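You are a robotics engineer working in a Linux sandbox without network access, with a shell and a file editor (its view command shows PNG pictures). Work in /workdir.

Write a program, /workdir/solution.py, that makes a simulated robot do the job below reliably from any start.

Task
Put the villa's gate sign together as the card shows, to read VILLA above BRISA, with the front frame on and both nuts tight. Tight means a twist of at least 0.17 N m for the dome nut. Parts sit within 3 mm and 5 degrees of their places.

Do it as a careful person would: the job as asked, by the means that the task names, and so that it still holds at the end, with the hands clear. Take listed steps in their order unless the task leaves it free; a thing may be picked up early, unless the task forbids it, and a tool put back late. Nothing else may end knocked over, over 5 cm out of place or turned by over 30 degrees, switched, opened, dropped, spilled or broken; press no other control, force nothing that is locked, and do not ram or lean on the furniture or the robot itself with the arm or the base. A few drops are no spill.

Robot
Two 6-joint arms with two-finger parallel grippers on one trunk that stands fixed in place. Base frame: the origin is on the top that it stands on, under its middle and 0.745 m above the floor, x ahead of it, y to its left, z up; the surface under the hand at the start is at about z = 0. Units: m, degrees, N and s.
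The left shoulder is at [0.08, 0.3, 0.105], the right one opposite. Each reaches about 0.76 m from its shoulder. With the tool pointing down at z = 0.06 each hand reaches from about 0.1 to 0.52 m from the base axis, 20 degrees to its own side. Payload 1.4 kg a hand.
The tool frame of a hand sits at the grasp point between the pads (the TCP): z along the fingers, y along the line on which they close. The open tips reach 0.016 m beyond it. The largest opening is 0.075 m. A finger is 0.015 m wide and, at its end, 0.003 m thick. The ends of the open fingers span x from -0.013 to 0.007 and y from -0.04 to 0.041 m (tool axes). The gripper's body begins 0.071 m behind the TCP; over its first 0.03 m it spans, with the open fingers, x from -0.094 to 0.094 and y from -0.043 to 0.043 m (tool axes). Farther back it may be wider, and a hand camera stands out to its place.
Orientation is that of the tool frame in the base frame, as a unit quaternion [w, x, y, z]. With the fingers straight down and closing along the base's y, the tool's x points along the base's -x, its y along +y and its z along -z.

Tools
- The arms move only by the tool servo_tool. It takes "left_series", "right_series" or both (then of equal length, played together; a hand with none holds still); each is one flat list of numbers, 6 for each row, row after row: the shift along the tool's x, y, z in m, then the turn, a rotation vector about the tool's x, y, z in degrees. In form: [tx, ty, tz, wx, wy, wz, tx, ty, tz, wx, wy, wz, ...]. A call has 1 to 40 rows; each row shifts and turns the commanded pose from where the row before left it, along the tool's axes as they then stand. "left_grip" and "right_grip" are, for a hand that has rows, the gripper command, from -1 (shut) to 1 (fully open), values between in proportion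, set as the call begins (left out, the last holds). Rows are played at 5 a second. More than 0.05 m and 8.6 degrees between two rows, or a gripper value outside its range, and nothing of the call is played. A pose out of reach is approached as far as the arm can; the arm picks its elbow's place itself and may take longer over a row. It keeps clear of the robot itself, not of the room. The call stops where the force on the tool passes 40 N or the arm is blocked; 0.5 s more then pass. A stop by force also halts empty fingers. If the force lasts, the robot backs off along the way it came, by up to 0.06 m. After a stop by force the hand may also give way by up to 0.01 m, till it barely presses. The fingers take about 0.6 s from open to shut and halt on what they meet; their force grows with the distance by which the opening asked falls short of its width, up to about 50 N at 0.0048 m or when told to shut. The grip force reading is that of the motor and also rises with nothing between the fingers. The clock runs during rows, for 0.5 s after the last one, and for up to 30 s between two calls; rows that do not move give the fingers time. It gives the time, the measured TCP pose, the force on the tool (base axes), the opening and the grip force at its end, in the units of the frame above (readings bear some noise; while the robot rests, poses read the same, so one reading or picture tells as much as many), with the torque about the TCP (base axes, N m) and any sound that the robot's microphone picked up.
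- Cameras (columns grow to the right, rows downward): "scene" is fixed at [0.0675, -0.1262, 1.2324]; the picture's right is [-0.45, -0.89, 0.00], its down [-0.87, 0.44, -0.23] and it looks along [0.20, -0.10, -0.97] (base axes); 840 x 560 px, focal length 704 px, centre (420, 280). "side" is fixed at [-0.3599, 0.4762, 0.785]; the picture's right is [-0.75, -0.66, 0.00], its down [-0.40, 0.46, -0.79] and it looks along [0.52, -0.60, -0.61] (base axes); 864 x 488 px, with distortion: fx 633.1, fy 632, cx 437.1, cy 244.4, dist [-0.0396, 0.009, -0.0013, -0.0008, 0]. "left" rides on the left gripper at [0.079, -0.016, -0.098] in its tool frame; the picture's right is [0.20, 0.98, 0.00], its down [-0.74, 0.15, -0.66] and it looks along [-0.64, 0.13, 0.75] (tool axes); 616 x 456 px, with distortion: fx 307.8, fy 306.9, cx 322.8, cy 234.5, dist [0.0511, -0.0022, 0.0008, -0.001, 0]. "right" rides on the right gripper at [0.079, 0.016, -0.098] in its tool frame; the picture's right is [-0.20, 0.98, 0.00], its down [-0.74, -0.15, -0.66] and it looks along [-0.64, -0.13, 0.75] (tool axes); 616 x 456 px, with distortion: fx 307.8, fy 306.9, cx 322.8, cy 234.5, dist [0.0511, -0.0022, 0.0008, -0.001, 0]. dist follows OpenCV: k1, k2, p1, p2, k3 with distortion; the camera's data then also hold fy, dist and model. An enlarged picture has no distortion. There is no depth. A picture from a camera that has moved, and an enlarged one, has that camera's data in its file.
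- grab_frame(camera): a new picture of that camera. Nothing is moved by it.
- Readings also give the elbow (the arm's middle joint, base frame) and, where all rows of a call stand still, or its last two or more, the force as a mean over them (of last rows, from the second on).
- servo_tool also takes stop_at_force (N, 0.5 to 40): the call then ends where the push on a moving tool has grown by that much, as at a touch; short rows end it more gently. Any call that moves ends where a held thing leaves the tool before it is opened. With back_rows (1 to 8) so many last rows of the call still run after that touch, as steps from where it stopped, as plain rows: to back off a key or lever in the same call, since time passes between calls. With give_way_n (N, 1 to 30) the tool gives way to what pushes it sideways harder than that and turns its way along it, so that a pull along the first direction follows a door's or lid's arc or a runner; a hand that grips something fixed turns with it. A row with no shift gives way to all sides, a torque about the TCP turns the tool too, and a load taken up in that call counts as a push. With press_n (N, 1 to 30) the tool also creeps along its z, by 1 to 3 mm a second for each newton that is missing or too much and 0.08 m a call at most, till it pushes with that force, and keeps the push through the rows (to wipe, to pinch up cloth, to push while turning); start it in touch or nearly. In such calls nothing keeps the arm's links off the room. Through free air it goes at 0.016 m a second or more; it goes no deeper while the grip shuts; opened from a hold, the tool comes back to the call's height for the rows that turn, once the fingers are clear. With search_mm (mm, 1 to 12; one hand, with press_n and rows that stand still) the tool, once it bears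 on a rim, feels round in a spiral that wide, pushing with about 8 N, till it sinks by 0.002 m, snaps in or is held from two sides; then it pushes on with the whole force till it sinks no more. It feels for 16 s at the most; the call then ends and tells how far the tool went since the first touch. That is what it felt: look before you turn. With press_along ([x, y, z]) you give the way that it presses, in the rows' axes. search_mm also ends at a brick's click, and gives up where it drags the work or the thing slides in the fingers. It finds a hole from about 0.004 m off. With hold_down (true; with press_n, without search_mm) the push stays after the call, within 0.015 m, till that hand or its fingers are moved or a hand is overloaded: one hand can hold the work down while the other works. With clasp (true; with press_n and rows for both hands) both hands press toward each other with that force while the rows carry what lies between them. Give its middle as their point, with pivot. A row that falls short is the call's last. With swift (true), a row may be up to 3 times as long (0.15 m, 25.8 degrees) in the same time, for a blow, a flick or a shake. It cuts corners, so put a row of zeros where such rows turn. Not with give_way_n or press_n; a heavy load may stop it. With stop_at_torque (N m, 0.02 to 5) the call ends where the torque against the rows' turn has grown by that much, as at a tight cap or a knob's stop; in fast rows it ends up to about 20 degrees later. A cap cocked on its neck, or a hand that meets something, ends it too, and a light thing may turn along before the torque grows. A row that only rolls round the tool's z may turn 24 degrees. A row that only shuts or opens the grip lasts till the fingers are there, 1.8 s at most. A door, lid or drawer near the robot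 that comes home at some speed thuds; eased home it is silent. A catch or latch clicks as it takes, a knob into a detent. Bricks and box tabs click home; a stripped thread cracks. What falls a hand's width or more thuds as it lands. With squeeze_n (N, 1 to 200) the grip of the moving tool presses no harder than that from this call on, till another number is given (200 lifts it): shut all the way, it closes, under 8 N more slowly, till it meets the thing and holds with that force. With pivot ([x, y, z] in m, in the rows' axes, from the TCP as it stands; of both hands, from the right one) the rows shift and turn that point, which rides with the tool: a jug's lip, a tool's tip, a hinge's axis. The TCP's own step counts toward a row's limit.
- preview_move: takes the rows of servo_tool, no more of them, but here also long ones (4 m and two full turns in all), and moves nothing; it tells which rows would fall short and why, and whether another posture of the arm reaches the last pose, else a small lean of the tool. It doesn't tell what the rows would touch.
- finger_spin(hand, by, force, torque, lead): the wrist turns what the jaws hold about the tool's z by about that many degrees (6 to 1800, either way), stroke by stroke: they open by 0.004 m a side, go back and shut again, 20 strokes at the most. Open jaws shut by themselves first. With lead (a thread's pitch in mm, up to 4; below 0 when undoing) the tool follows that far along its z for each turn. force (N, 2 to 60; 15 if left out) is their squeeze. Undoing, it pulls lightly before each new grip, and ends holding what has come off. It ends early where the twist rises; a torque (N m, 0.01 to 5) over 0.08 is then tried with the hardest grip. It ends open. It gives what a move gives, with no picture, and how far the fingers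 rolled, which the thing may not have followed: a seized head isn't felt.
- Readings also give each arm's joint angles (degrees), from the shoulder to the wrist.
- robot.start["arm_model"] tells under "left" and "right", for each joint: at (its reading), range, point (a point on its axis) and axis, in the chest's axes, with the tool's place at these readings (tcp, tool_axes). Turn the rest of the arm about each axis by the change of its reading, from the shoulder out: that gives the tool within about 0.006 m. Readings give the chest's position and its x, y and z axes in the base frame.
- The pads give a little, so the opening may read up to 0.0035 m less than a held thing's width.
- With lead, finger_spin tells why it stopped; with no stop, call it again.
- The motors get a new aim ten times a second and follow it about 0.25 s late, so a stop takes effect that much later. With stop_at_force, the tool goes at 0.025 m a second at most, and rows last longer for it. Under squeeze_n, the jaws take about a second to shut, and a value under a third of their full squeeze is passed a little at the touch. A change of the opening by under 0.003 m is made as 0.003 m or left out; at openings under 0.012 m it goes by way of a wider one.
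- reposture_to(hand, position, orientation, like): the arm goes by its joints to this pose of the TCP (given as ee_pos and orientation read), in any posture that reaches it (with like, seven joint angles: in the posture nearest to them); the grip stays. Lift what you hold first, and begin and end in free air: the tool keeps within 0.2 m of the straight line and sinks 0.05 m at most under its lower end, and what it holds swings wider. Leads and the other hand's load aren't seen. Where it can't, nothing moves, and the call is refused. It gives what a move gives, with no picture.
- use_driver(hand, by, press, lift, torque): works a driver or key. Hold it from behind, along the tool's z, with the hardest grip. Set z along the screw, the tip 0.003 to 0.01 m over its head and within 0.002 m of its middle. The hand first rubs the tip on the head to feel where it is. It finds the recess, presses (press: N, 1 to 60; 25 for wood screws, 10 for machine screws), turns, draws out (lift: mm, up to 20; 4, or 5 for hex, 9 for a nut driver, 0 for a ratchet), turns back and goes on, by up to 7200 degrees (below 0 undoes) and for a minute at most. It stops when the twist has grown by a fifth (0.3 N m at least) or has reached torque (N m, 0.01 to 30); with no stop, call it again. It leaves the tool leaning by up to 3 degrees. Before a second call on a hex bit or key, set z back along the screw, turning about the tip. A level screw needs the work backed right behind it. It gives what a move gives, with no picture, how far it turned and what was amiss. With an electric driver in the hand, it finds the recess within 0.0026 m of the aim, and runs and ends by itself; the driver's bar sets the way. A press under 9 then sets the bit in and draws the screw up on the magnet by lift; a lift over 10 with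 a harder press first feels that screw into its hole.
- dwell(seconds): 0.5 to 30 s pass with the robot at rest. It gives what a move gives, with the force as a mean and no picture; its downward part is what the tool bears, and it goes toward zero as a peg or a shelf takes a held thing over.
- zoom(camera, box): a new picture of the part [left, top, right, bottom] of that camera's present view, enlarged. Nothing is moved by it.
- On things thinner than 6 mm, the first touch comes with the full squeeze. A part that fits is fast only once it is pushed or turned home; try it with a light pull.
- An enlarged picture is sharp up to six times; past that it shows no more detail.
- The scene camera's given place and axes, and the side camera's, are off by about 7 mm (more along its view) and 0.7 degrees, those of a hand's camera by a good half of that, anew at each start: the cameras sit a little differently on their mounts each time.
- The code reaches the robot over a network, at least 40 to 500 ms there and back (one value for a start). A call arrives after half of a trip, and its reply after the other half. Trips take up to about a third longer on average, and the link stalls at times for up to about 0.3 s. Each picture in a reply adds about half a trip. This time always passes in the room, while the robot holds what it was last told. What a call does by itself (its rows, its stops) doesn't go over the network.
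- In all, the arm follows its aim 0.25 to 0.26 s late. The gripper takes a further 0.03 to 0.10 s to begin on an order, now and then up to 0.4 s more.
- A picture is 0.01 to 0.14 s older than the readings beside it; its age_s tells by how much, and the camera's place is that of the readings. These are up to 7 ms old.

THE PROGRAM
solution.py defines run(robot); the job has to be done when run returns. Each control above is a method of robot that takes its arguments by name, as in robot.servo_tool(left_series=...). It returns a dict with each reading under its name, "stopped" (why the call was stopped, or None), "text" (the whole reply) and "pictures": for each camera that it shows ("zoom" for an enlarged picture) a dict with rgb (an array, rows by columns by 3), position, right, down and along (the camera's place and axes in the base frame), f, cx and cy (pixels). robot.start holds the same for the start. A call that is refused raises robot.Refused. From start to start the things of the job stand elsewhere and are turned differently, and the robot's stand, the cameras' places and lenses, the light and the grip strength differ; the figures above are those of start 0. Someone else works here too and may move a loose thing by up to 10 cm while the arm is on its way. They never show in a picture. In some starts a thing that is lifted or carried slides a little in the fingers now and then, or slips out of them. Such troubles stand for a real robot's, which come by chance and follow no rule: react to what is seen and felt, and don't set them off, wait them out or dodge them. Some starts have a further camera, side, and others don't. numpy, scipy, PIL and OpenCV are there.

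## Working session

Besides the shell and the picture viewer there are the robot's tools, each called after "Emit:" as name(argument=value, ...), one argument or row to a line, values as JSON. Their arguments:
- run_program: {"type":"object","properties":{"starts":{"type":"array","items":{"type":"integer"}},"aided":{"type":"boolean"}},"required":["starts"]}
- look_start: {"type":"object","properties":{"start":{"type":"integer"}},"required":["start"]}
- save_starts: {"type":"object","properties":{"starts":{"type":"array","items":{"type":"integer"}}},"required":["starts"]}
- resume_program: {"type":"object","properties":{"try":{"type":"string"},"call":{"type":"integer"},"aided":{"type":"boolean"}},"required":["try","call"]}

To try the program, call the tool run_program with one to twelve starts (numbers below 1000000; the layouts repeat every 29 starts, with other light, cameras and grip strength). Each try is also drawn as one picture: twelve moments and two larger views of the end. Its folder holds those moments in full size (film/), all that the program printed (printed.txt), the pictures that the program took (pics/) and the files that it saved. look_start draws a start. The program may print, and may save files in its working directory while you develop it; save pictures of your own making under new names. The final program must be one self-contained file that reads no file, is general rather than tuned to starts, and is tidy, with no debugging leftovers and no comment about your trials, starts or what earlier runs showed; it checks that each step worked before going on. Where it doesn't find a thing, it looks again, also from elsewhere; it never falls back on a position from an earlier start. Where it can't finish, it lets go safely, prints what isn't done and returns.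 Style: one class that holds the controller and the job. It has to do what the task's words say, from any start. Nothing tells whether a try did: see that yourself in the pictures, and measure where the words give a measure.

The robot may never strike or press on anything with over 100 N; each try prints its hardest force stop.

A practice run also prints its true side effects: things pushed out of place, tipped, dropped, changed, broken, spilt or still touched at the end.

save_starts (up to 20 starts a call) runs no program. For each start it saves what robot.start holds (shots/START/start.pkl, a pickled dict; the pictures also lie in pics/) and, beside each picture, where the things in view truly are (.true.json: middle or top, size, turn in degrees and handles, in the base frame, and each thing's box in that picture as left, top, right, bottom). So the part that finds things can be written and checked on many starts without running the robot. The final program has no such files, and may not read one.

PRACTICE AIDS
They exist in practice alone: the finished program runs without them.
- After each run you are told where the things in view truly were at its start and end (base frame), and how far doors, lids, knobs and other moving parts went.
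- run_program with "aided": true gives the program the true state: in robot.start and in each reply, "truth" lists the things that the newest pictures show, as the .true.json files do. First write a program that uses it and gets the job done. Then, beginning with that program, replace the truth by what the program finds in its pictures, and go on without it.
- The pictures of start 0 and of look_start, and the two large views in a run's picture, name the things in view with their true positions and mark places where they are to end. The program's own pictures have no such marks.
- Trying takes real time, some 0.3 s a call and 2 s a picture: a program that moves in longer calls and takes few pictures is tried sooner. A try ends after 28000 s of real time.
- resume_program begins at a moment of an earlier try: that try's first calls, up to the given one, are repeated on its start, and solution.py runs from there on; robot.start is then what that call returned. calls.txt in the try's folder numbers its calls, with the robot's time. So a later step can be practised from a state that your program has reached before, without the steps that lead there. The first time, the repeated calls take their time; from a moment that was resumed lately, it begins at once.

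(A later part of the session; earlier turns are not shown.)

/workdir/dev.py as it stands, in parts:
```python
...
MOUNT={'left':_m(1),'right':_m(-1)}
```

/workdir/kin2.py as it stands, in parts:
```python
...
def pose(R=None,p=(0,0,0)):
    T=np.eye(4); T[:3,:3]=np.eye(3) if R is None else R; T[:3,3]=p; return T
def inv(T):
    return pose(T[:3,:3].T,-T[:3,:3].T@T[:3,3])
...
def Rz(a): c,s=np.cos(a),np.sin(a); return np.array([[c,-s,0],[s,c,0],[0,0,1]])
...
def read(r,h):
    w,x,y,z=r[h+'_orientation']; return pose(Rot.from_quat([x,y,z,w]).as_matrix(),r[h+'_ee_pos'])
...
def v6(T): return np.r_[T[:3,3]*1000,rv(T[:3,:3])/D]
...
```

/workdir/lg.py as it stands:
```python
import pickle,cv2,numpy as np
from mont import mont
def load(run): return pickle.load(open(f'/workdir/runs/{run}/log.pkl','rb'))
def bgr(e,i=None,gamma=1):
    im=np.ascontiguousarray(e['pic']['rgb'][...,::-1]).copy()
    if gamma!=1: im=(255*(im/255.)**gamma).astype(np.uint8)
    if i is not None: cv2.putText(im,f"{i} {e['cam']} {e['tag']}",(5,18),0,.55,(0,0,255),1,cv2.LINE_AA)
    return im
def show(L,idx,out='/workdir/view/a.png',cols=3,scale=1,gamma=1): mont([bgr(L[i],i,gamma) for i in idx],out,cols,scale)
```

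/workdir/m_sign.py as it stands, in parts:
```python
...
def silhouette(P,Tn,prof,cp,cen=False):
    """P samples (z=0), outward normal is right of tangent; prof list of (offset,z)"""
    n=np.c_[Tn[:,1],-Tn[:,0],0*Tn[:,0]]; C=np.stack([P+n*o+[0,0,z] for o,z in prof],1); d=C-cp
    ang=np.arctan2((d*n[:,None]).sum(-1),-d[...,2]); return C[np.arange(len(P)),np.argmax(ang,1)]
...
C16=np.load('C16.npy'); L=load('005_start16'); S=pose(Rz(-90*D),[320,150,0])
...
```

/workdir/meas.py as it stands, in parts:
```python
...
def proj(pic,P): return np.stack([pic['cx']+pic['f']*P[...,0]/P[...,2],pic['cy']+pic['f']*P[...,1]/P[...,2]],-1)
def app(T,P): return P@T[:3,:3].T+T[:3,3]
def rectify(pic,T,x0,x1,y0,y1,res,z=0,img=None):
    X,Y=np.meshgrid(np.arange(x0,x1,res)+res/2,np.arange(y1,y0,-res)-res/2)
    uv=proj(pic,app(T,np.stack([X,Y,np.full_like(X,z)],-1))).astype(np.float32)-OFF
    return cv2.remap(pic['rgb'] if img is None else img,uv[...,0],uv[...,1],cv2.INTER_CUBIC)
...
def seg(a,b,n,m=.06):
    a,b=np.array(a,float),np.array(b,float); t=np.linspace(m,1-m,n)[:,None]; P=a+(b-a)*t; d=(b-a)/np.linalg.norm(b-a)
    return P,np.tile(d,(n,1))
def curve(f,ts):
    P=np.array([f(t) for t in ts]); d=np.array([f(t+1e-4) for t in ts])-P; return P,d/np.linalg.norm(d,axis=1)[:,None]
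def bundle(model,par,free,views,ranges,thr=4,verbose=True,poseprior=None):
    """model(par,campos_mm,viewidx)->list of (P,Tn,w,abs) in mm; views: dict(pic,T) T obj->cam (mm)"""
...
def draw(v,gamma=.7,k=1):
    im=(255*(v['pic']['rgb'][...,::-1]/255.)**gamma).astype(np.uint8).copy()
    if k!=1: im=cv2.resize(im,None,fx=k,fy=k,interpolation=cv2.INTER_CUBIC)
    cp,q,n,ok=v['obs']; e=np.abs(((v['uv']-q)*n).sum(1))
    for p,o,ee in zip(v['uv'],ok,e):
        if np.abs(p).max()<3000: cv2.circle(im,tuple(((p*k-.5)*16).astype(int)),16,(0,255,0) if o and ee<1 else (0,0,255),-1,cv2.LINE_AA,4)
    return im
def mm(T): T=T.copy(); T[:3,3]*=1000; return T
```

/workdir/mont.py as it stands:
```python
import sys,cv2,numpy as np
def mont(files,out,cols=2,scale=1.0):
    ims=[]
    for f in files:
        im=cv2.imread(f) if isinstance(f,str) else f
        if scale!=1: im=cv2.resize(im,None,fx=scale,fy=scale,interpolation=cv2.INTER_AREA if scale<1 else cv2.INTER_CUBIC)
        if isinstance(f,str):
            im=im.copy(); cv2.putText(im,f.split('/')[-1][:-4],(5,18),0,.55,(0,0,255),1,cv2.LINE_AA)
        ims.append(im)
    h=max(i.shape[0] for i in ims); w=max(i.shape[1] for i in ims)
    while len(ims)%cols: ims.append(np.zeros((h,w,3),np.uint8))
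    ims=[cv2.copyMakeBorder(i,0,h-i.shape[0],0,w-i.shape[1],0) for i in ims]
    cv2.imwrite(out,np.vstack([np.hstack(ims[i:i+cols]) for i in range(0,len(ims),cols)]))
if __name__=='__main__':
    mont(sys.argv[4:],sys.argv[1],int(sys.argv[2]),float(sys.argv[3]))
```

View /workdir/view/a.png

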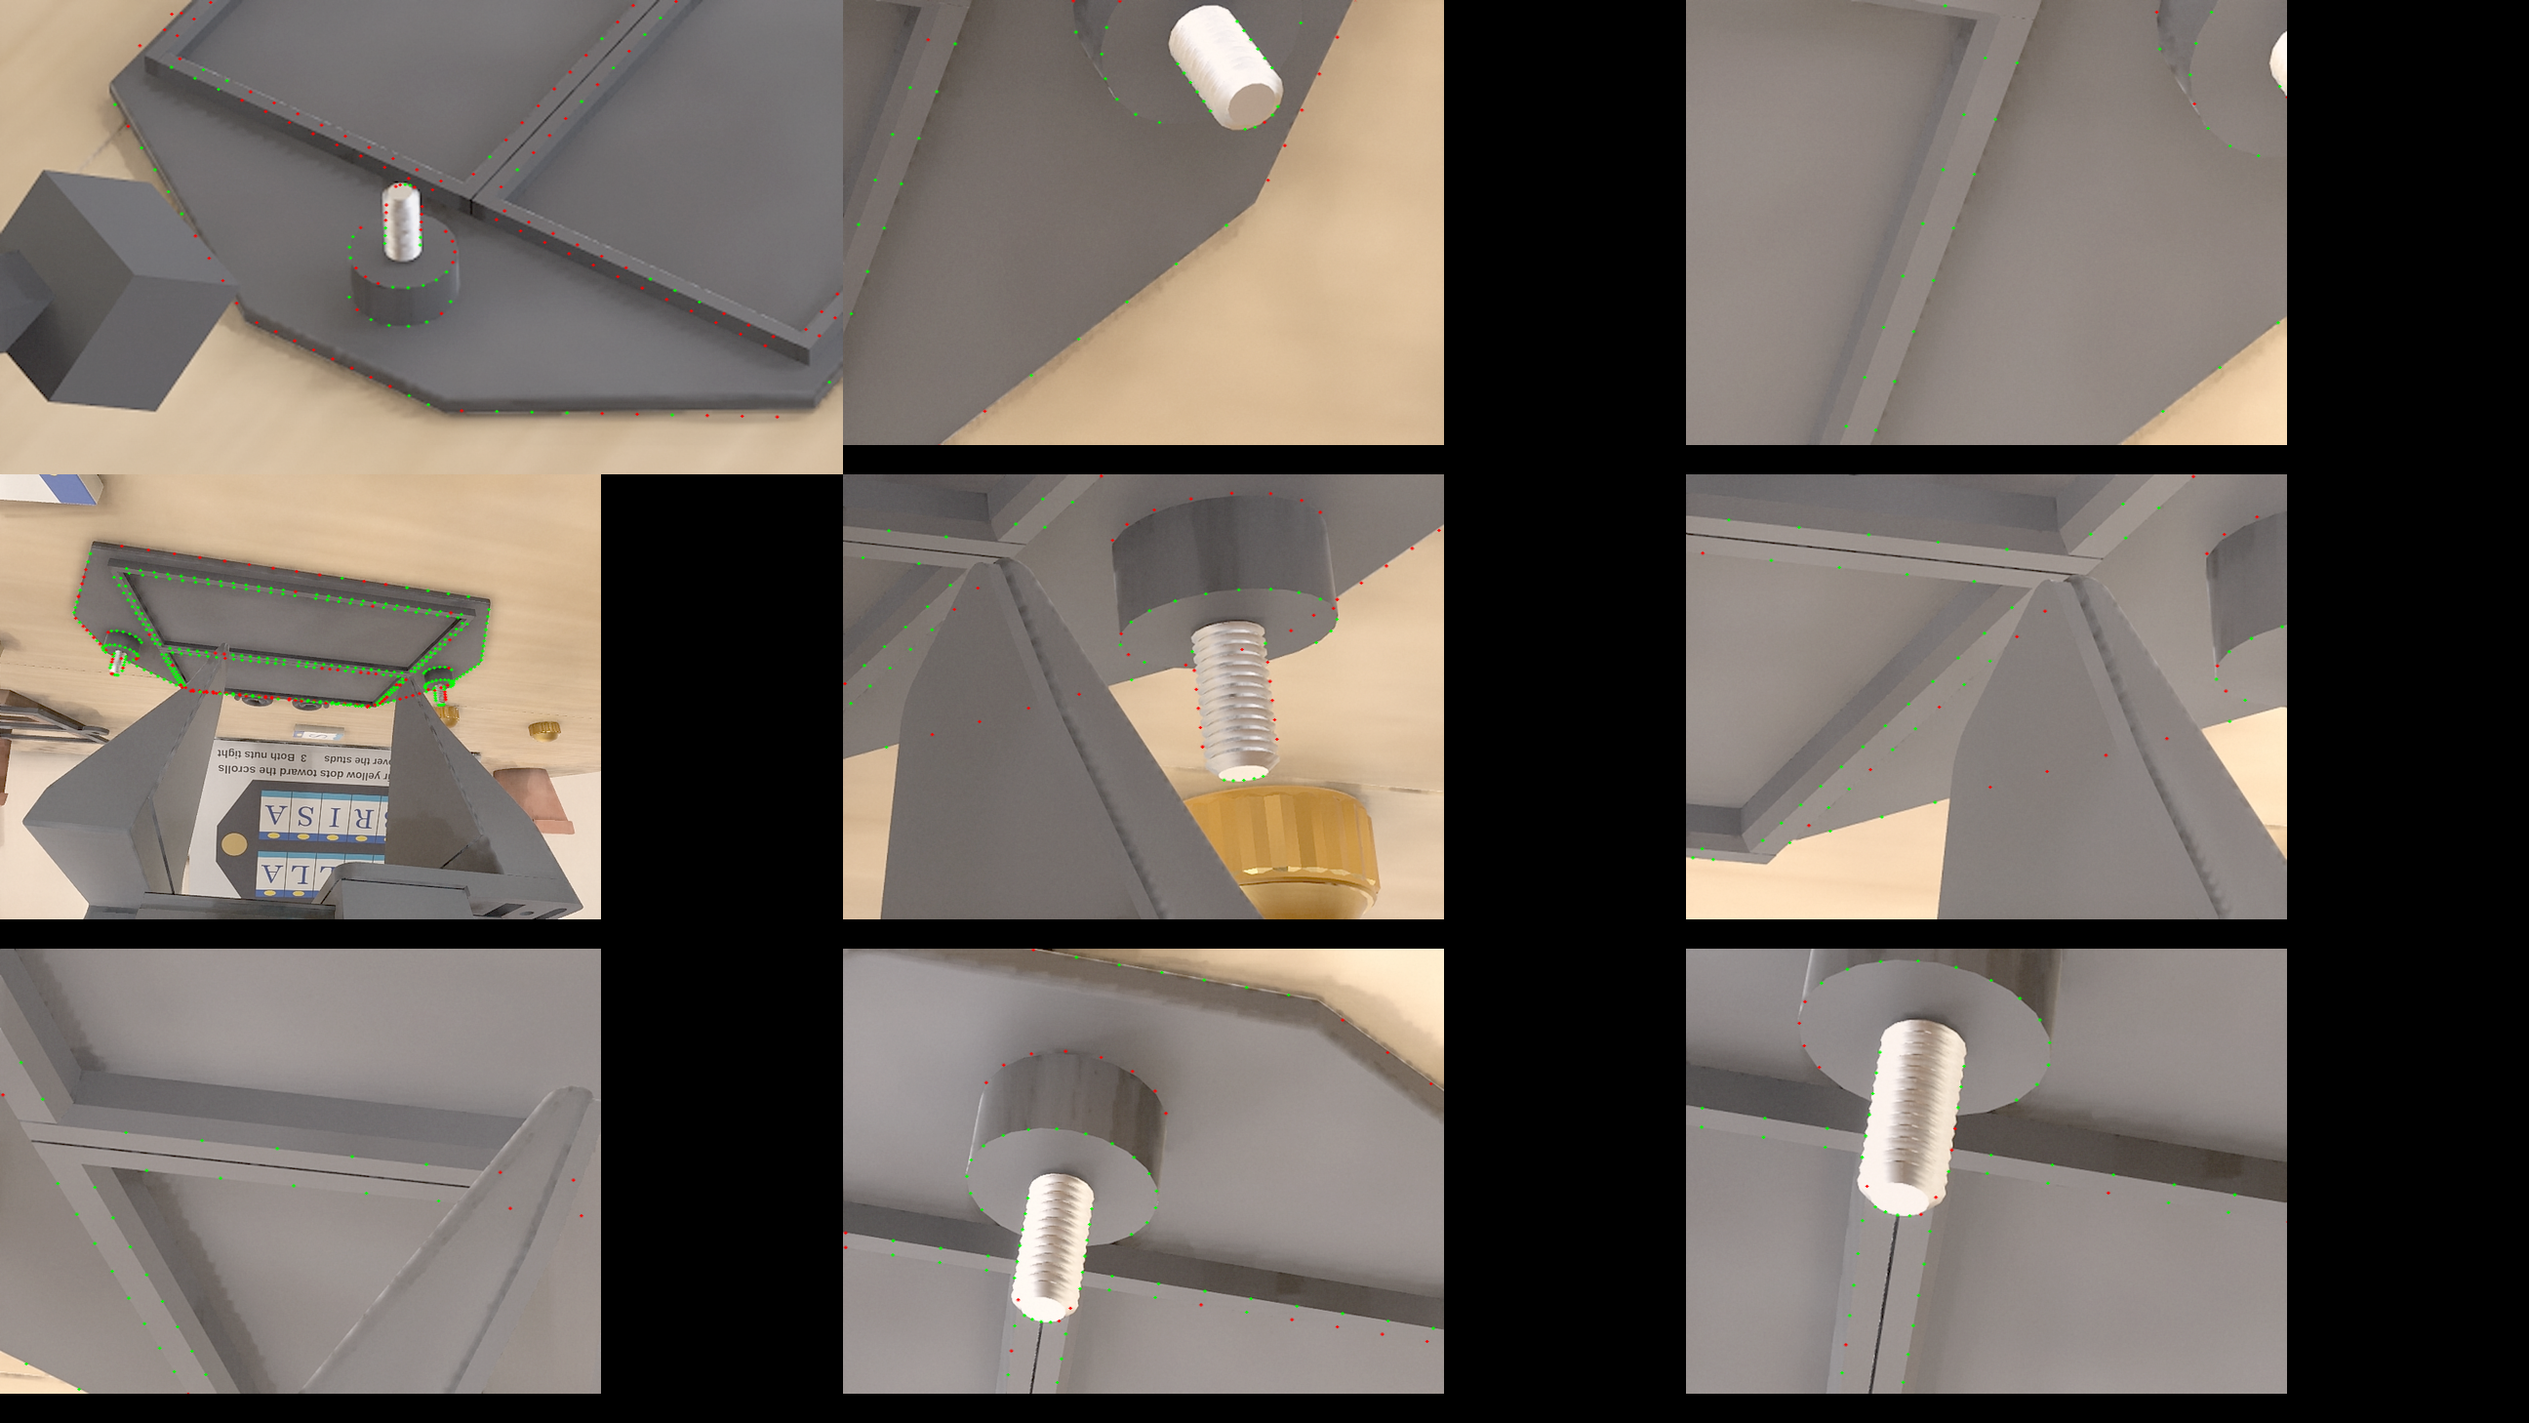

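```bash
cd /workdir
cat > m_frame.py <<'E'
from m_sign import *
def frame(p,cp,v):
    L=[]; X,Y,x,y,m,t,b=p['X'],p['Y'],p['x'],p['y'],p['m'],p['t'],p['bev']; prof=[(-b,0),(0,b),(0,t-b),(-b,t)]
    def add(P,Tn,prof=prof): L.append((silhouette(P,Tn,prof,cp),Tn,RED,0))
    for sg in (1,-1):
        S=lambda A,B,n:seg((A[0]*sg,A[1]*sg,0),(B[0]*sg,B[1]*sg,0),n,.08)
        add(*S((X,Y),(-X,Y),16)); add(*S((X,14),(X,Y),8)); add(*S((X,-Y),(X,-14),8))
        add(*S((-x,y),(x,y),16)); add(*S((x,y),(x,m),8)); add(*S((x,m),(-x,m),16)); add(*S((-x,m),(-x,y),8))
        add(*curve(lambda q:(sg*(p['s']+p['R']*np.cos(q)),sg*p['R']*np.sin(q),0),np.linspace(-2.3,2.3,16)))
        add(*curve(lambda q:(sg*(p['s']+p['r']*np.cos(q)),-sg*p['r']*np.sin(q),0),np.linspace(0,6.28,12,endpoint=False)),[(-p['ch'],0),(0,p['ch']),(0,t-p['ch']),(-p['ch'],t)])
    return L
fp=dict(X=84,Y=71,x=73,y=60,m=7,t=5,bev=.3,s=100,R=13,r=3.4,ch=.6)
if __name__=='__main__':
    F=pose(Rz(-88*D),[527,-156,14]); V=[dict(pic=L[i]['pic'],T=inv(C16)@F,g=0,k=1 if i==1 else 2) for i in (1,3,5)]; V[0]['T0']=V[0]['T'].copy(); V[0]['sig']=np.array([30,30,.00002,.002,.002,3])
    fp=bundle(frame,fp,['X','Y','x','y','m','s','R','r'],V,[10,6,3,2,1.5])
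    im=rectify(V[1]['pic'],V[0]['T'],-118,-82,-16,16,.06,z=5)[...,::-1]; im2=rectify(V[2]['pic'],V[0]['T'],82,118,-16,16,.06,z=5)[...,::-1]
    mont([draw(V[0],.6),draw(V[1],.6),(255*(im/255.)**.6).astype(np.uint8),(255*(im2/255.)**.6).astype(np.uint8)],'view/a.png',2)
    show(L,[47,48,49,50,51,52],'view/b.png',3,gamma=.6)
E
python3 m_frame.py
```

```text
med 0.14 {'X': 84.85, 'Y': 70.67, 'x': 73.95, 'y': 60.05, 'm': 6.82, 's': 99.94, 'R': 12.93, 'r': 3.69}
```

View /workdir/view/a.png

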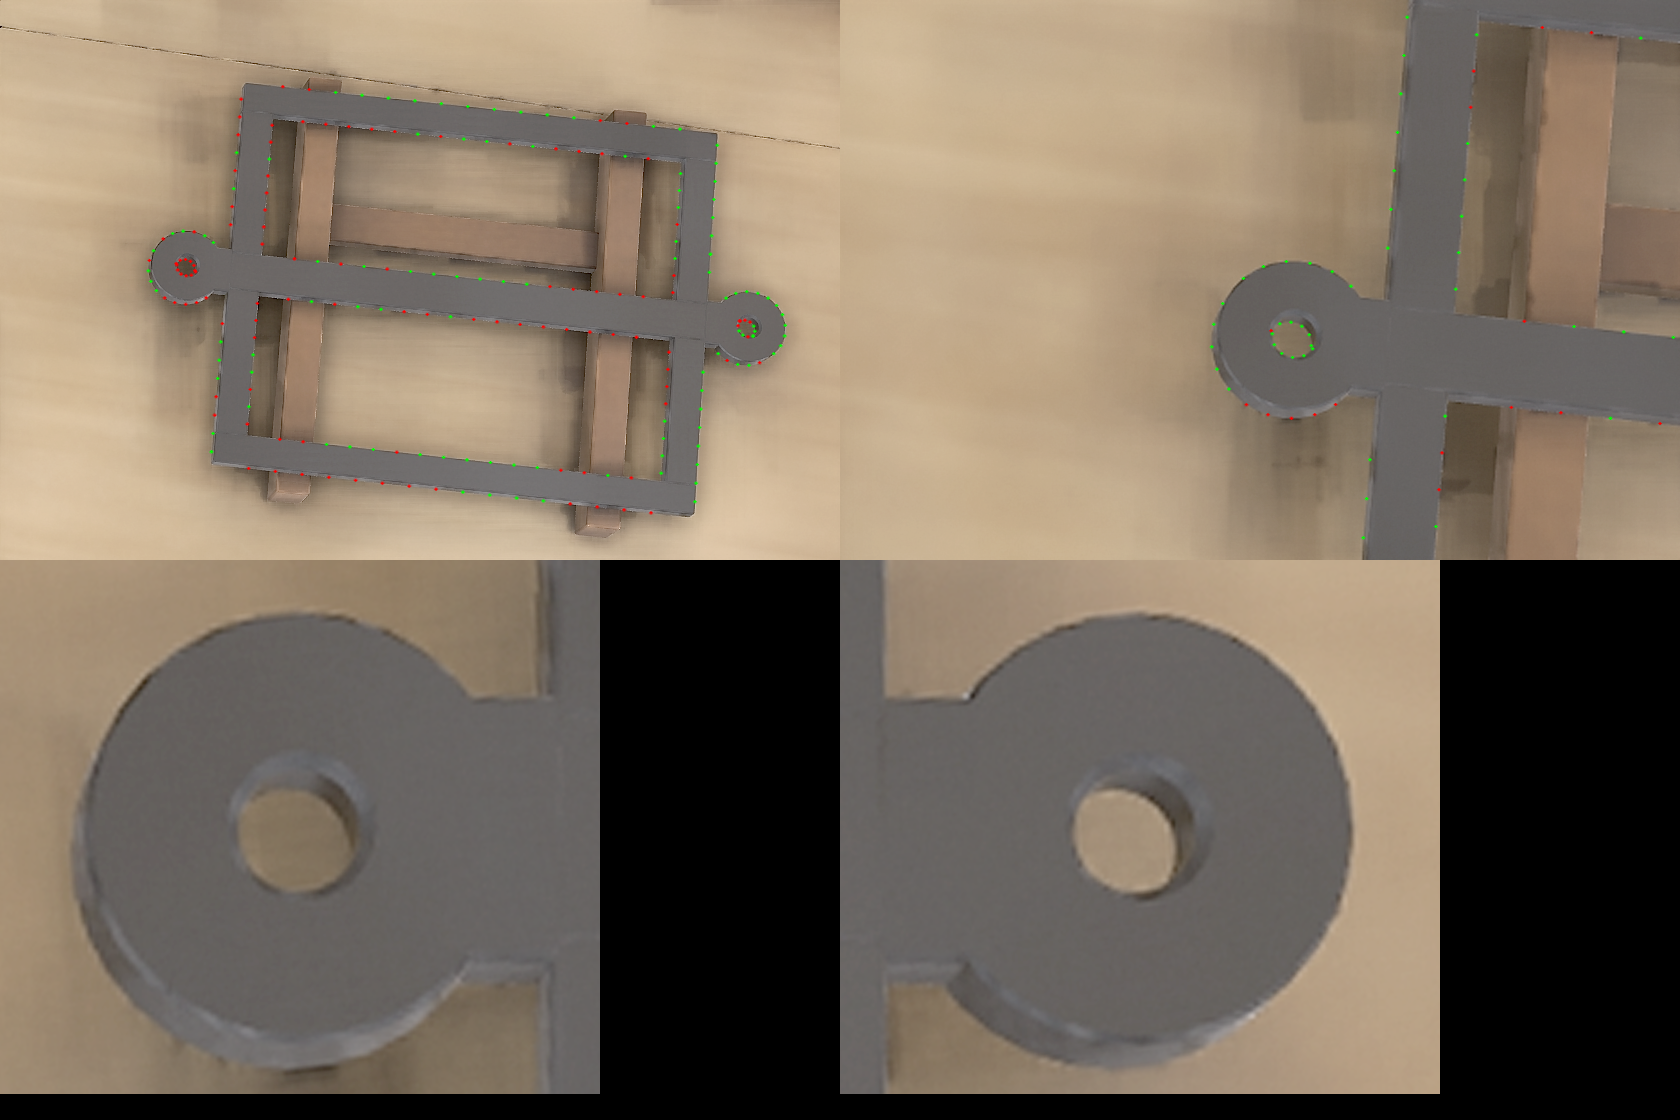

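View /workdir/view/b.png

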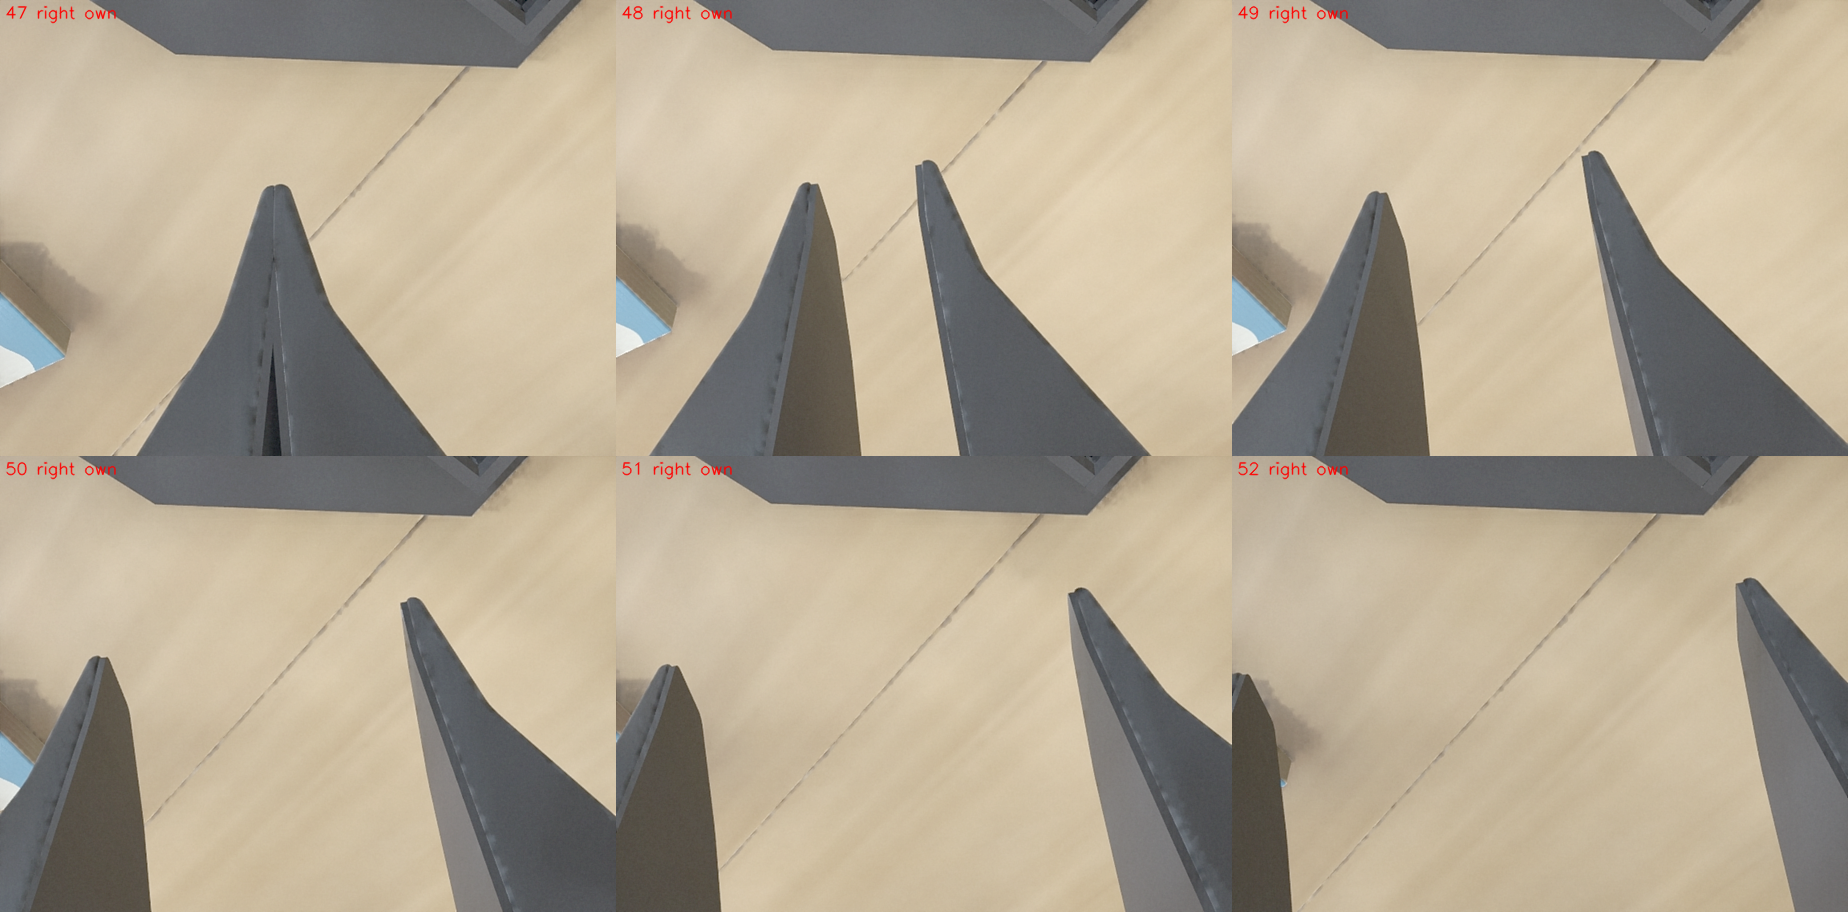

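```bash
cd /workdir; cat > m_fing.py <<'E'
from m_sign import *
from dev import MOUNT
import pickle
M=mm(MOUNT['right'])
def tri(obs):
    def res(x): return np.concatenate([proj(L[i]['pic'],app(inv(M),np.array([x[0],x[3]*0+sg*(W[i]/2+x[1])+y0,x[2]])))-uv for i,sg,uv in obs]+[[x[3]]])
    r=least_squares(res,[0,0,10,0]); return r.x[:3],np.abs(r.fun).max()
W={47:0,48:15,49:29.9,50:45.1,51:60,52:75}
for y0 in (-3,-2,-1,0,1,2,3):
    print(y0,tri([(48,-1,(202,184)),(48,1,(300,166)),(50,-1,(107,201)),(50,1,(401,147)),(51,-1,(62,210)),(51,1,(452,137)),(52,1,(504,128))]))
y0=min(np.arange(-6,6,.1),key=lambda y:(globals().update(y0=y),tri([(48,-1,(202,184)),(48,1,(300,166)),(50,-1,(107,201)),(50,1,(401,147)),(51,-1,(62,210)),(51,1,(452,137)),(52,1,(504,128))])[1])[1]); print(y0)
print('B',tri([(48,-1,(219,238)),(50,-1,(130,256)),(51,-1,(85,262))]))
print('E',tri([(48,-1,(187,185)),(48,1,(320,163)),(50,1,(420,144))]))
print('F',tri([(48,-1,(137,308)),(48,1,(370,272)),(50,1,(490,250)),(51,1,(550,237))]))
E
python3 m_fing.py
```

```text
-3 (array([-1.6 ,  3.55, 28.73]), np.float64(16.96092491218127))
-2 (array([ 1.98,  2.34, 23.11]), np.float64(11.873917214226765))
-1 (array([ 5.43,  1.16, 17.7 ]), np.float64(6.212615656299761))
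0 (array([ 8.71,  0.03, 12.55]), np.float64(2.4060396336639087))
1 (array([11.82, -1.05,  7.68]), np.float64(7.072702075097681))
2 (array([14.7 , -2.07,  3.15]), np.float64(14.802944877334198))
3 (array([17.34, -3.02, -1.  ]), np.float64(23.30280049341519))
0.19999999999997797
B (array([-2.41,  0.2 , 12.66]), np.float64(1.586753269707259))
E (array([ 8.2 ,  2.74, 13.39]), np.float64(0.8623664737069419))
F (array([  8.24,   7.65, -13.16]), np.float64(3.6907202999805975))
```

```bash
cd /workdir; cat > m_fing2.py <<'E'
from m_sign import *
from dev import MOUNT
import pickle
def finger(p,cp,v):
    out=[]
    for sg in (1,-1):
        V={k:np.array([p[k+'x'],sg*(v['w']/2+p[k+'y']),p[k+'z']]) for k in 'ABCEFGT'}
        dcam=cp[1]*sg-v['w']/2
        E=[('E','F',10),('F','G',8)]+([('C','B',12),('B','A',6)] if dcam<-8 else [])
        for a,b,n in E:
            A,B=(V[a],V[b]) if sg<0 else (V[b],V[a]); out.append((*seg(A,B,n,.12),RED,0))
        A,B=V['T']+[0,-sg*.3,0],V['T']+[0,sg*.3,0]; A,B=(A,B) if sg<0 else (B,A); out.append((*seg(A,B,3),RED,0))
    return out
gp=dict(Ax=9,Ay=0,Az=12,Bx=-2.4,By=0,Bz=12.7,Cx=-12,Cy=0,Cz=-15,Ex=8.2,Ey=2.8,Ez=13.4,Fx=8.2,Fy=7.6,Fz=-13.2,Gx=12,Gy=18,Gz=-35,Tx=9,Ty=1.7,Tz=12.6)
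if __name__=='__main__':
    M=mm(MOUNT['right']); W={47:0,48:15,49:29.9,50:45.1,51:60,52:75}
    def tri(obs):
        res=lambda x: np.concatenate([proj(L[i]['pic'],app(inv(M),np.array([x[0],sg*(W[i]/2+x[1])+.2,x[2]])))-uv for i,sg,uv in obs]+[(x-[0,0,-20])*.01])
        return least_squares(res,[0,0,10]).x
    V=[dict(pic=L[i]['pic'],T=inv(M)@pose(p=[0,.2,0]),g=0,w=W[i]) for i in W]
    V[0]['T0']=V[0]['T'].copy(); V[0]['sig']=np.array([1e-5,1,1e-5,.3,.01,.3])
    gp=bundle(finger,gp,[k for k in gp if k not in('Gz','Cz','Ez','Ay')],V,[30,20,10,5,3,2,2]); print(v6(M@V[0]['T'])/[1000,1000,1000,1,1,1])
    pickle.dump(gp,open('gp.pkl','wb'))
    mont([draw(v,.6) for v in V],'view/a.png',3)
E
python3 m_fing2.py
```

```text
med 0.2 {'Ax': -31.67, 'Az': 11.1, 'Bx': 2.01, 'By': -0.19, 'Bz': 17.06, 'Cx': -28.36, 'Cy': 0.57, 'Ex': 8.65, 'Ey': 2.91, 'Fx': 8.76, 'Fy': 7.76, 'Fz': -14.23, 'Gx': 8.89, 'Gy': 16.36, 'Tx': 33.79, 'Ty': 22.63, 'Tz': -26.29}
[-0.    0.05  0.    0.11 -0.   -0.5 ]
```

View /workdir/view/a.png

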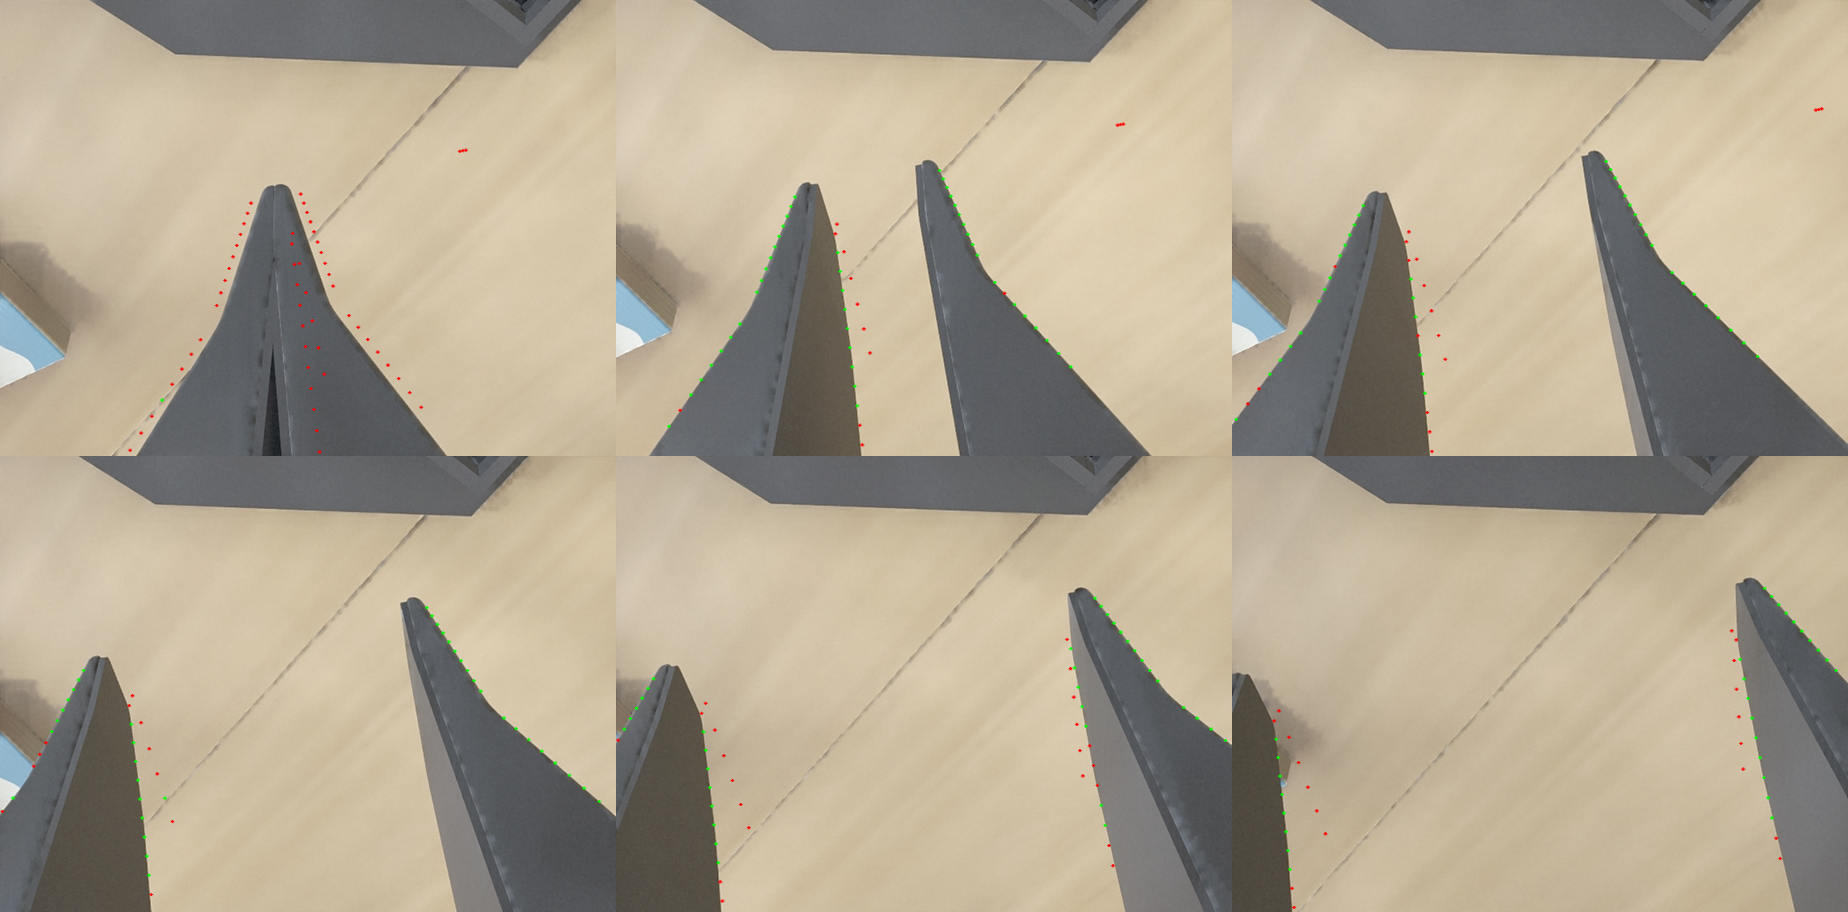

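```bash
cd /workdir; python3 - <<'E'
s=open('m_fing2.py').read()
s=s.replace("W={47:0,48:15","W={48:15").replace("[30,20,10,5,3,2,2]","[5,4,3,2,2]").replace("Cx=-12,Cy=0,Cz=-15","Cx=-28.4,Cy=0.57,Cz=-15").replace("Gx=12,Gy=18","Gx=8.9,Gy=16.4").replace("Ax=9,Ay=0,Az=12,","Ax=8.9,Ay=0,Az=12.3,").replace("Tx=9,Ty=1.7,Tz=12.6","Tx=8.6,Ty=1.7,Tz=13.2")
s=s.replace("    gp=bundle(","    gp=bundle(finger,gp,['Cx','Cy','Fy','Gy','Ey'],V,[12,6,4])\n    gp=bundle(").replace("('Gz','Cz','Ez','Ay')","('Gz','Cz','Ez','Ay','Ax','Bx','Ty')")
open('m_fing2.py','w').write(s)
E
python3 m_fing2.py
```

```text
med 0.48 {'Cx': -27.5, 'Cy': 0.45, 'Fy': 7.84, 'Gy': 16.43, 'Ey': 3.19}
med 0.16 {'Az': 12.83, 'By': -0.05, 'Bz': 12.68, 'Cx': -26.55, 'Cy': 0.22, 'Ex': 8.61, 'Ey': 2.93, 'Fx': 8.66, 'Fy': 7.8, 'Fz': -14.15, 'Gx': 8.83, 'Gy': 16.42, 'Tx': 8.97, 'Tz': 12.95}
[-0.    0.04  0.    0.1  -0.   -0.57]
```

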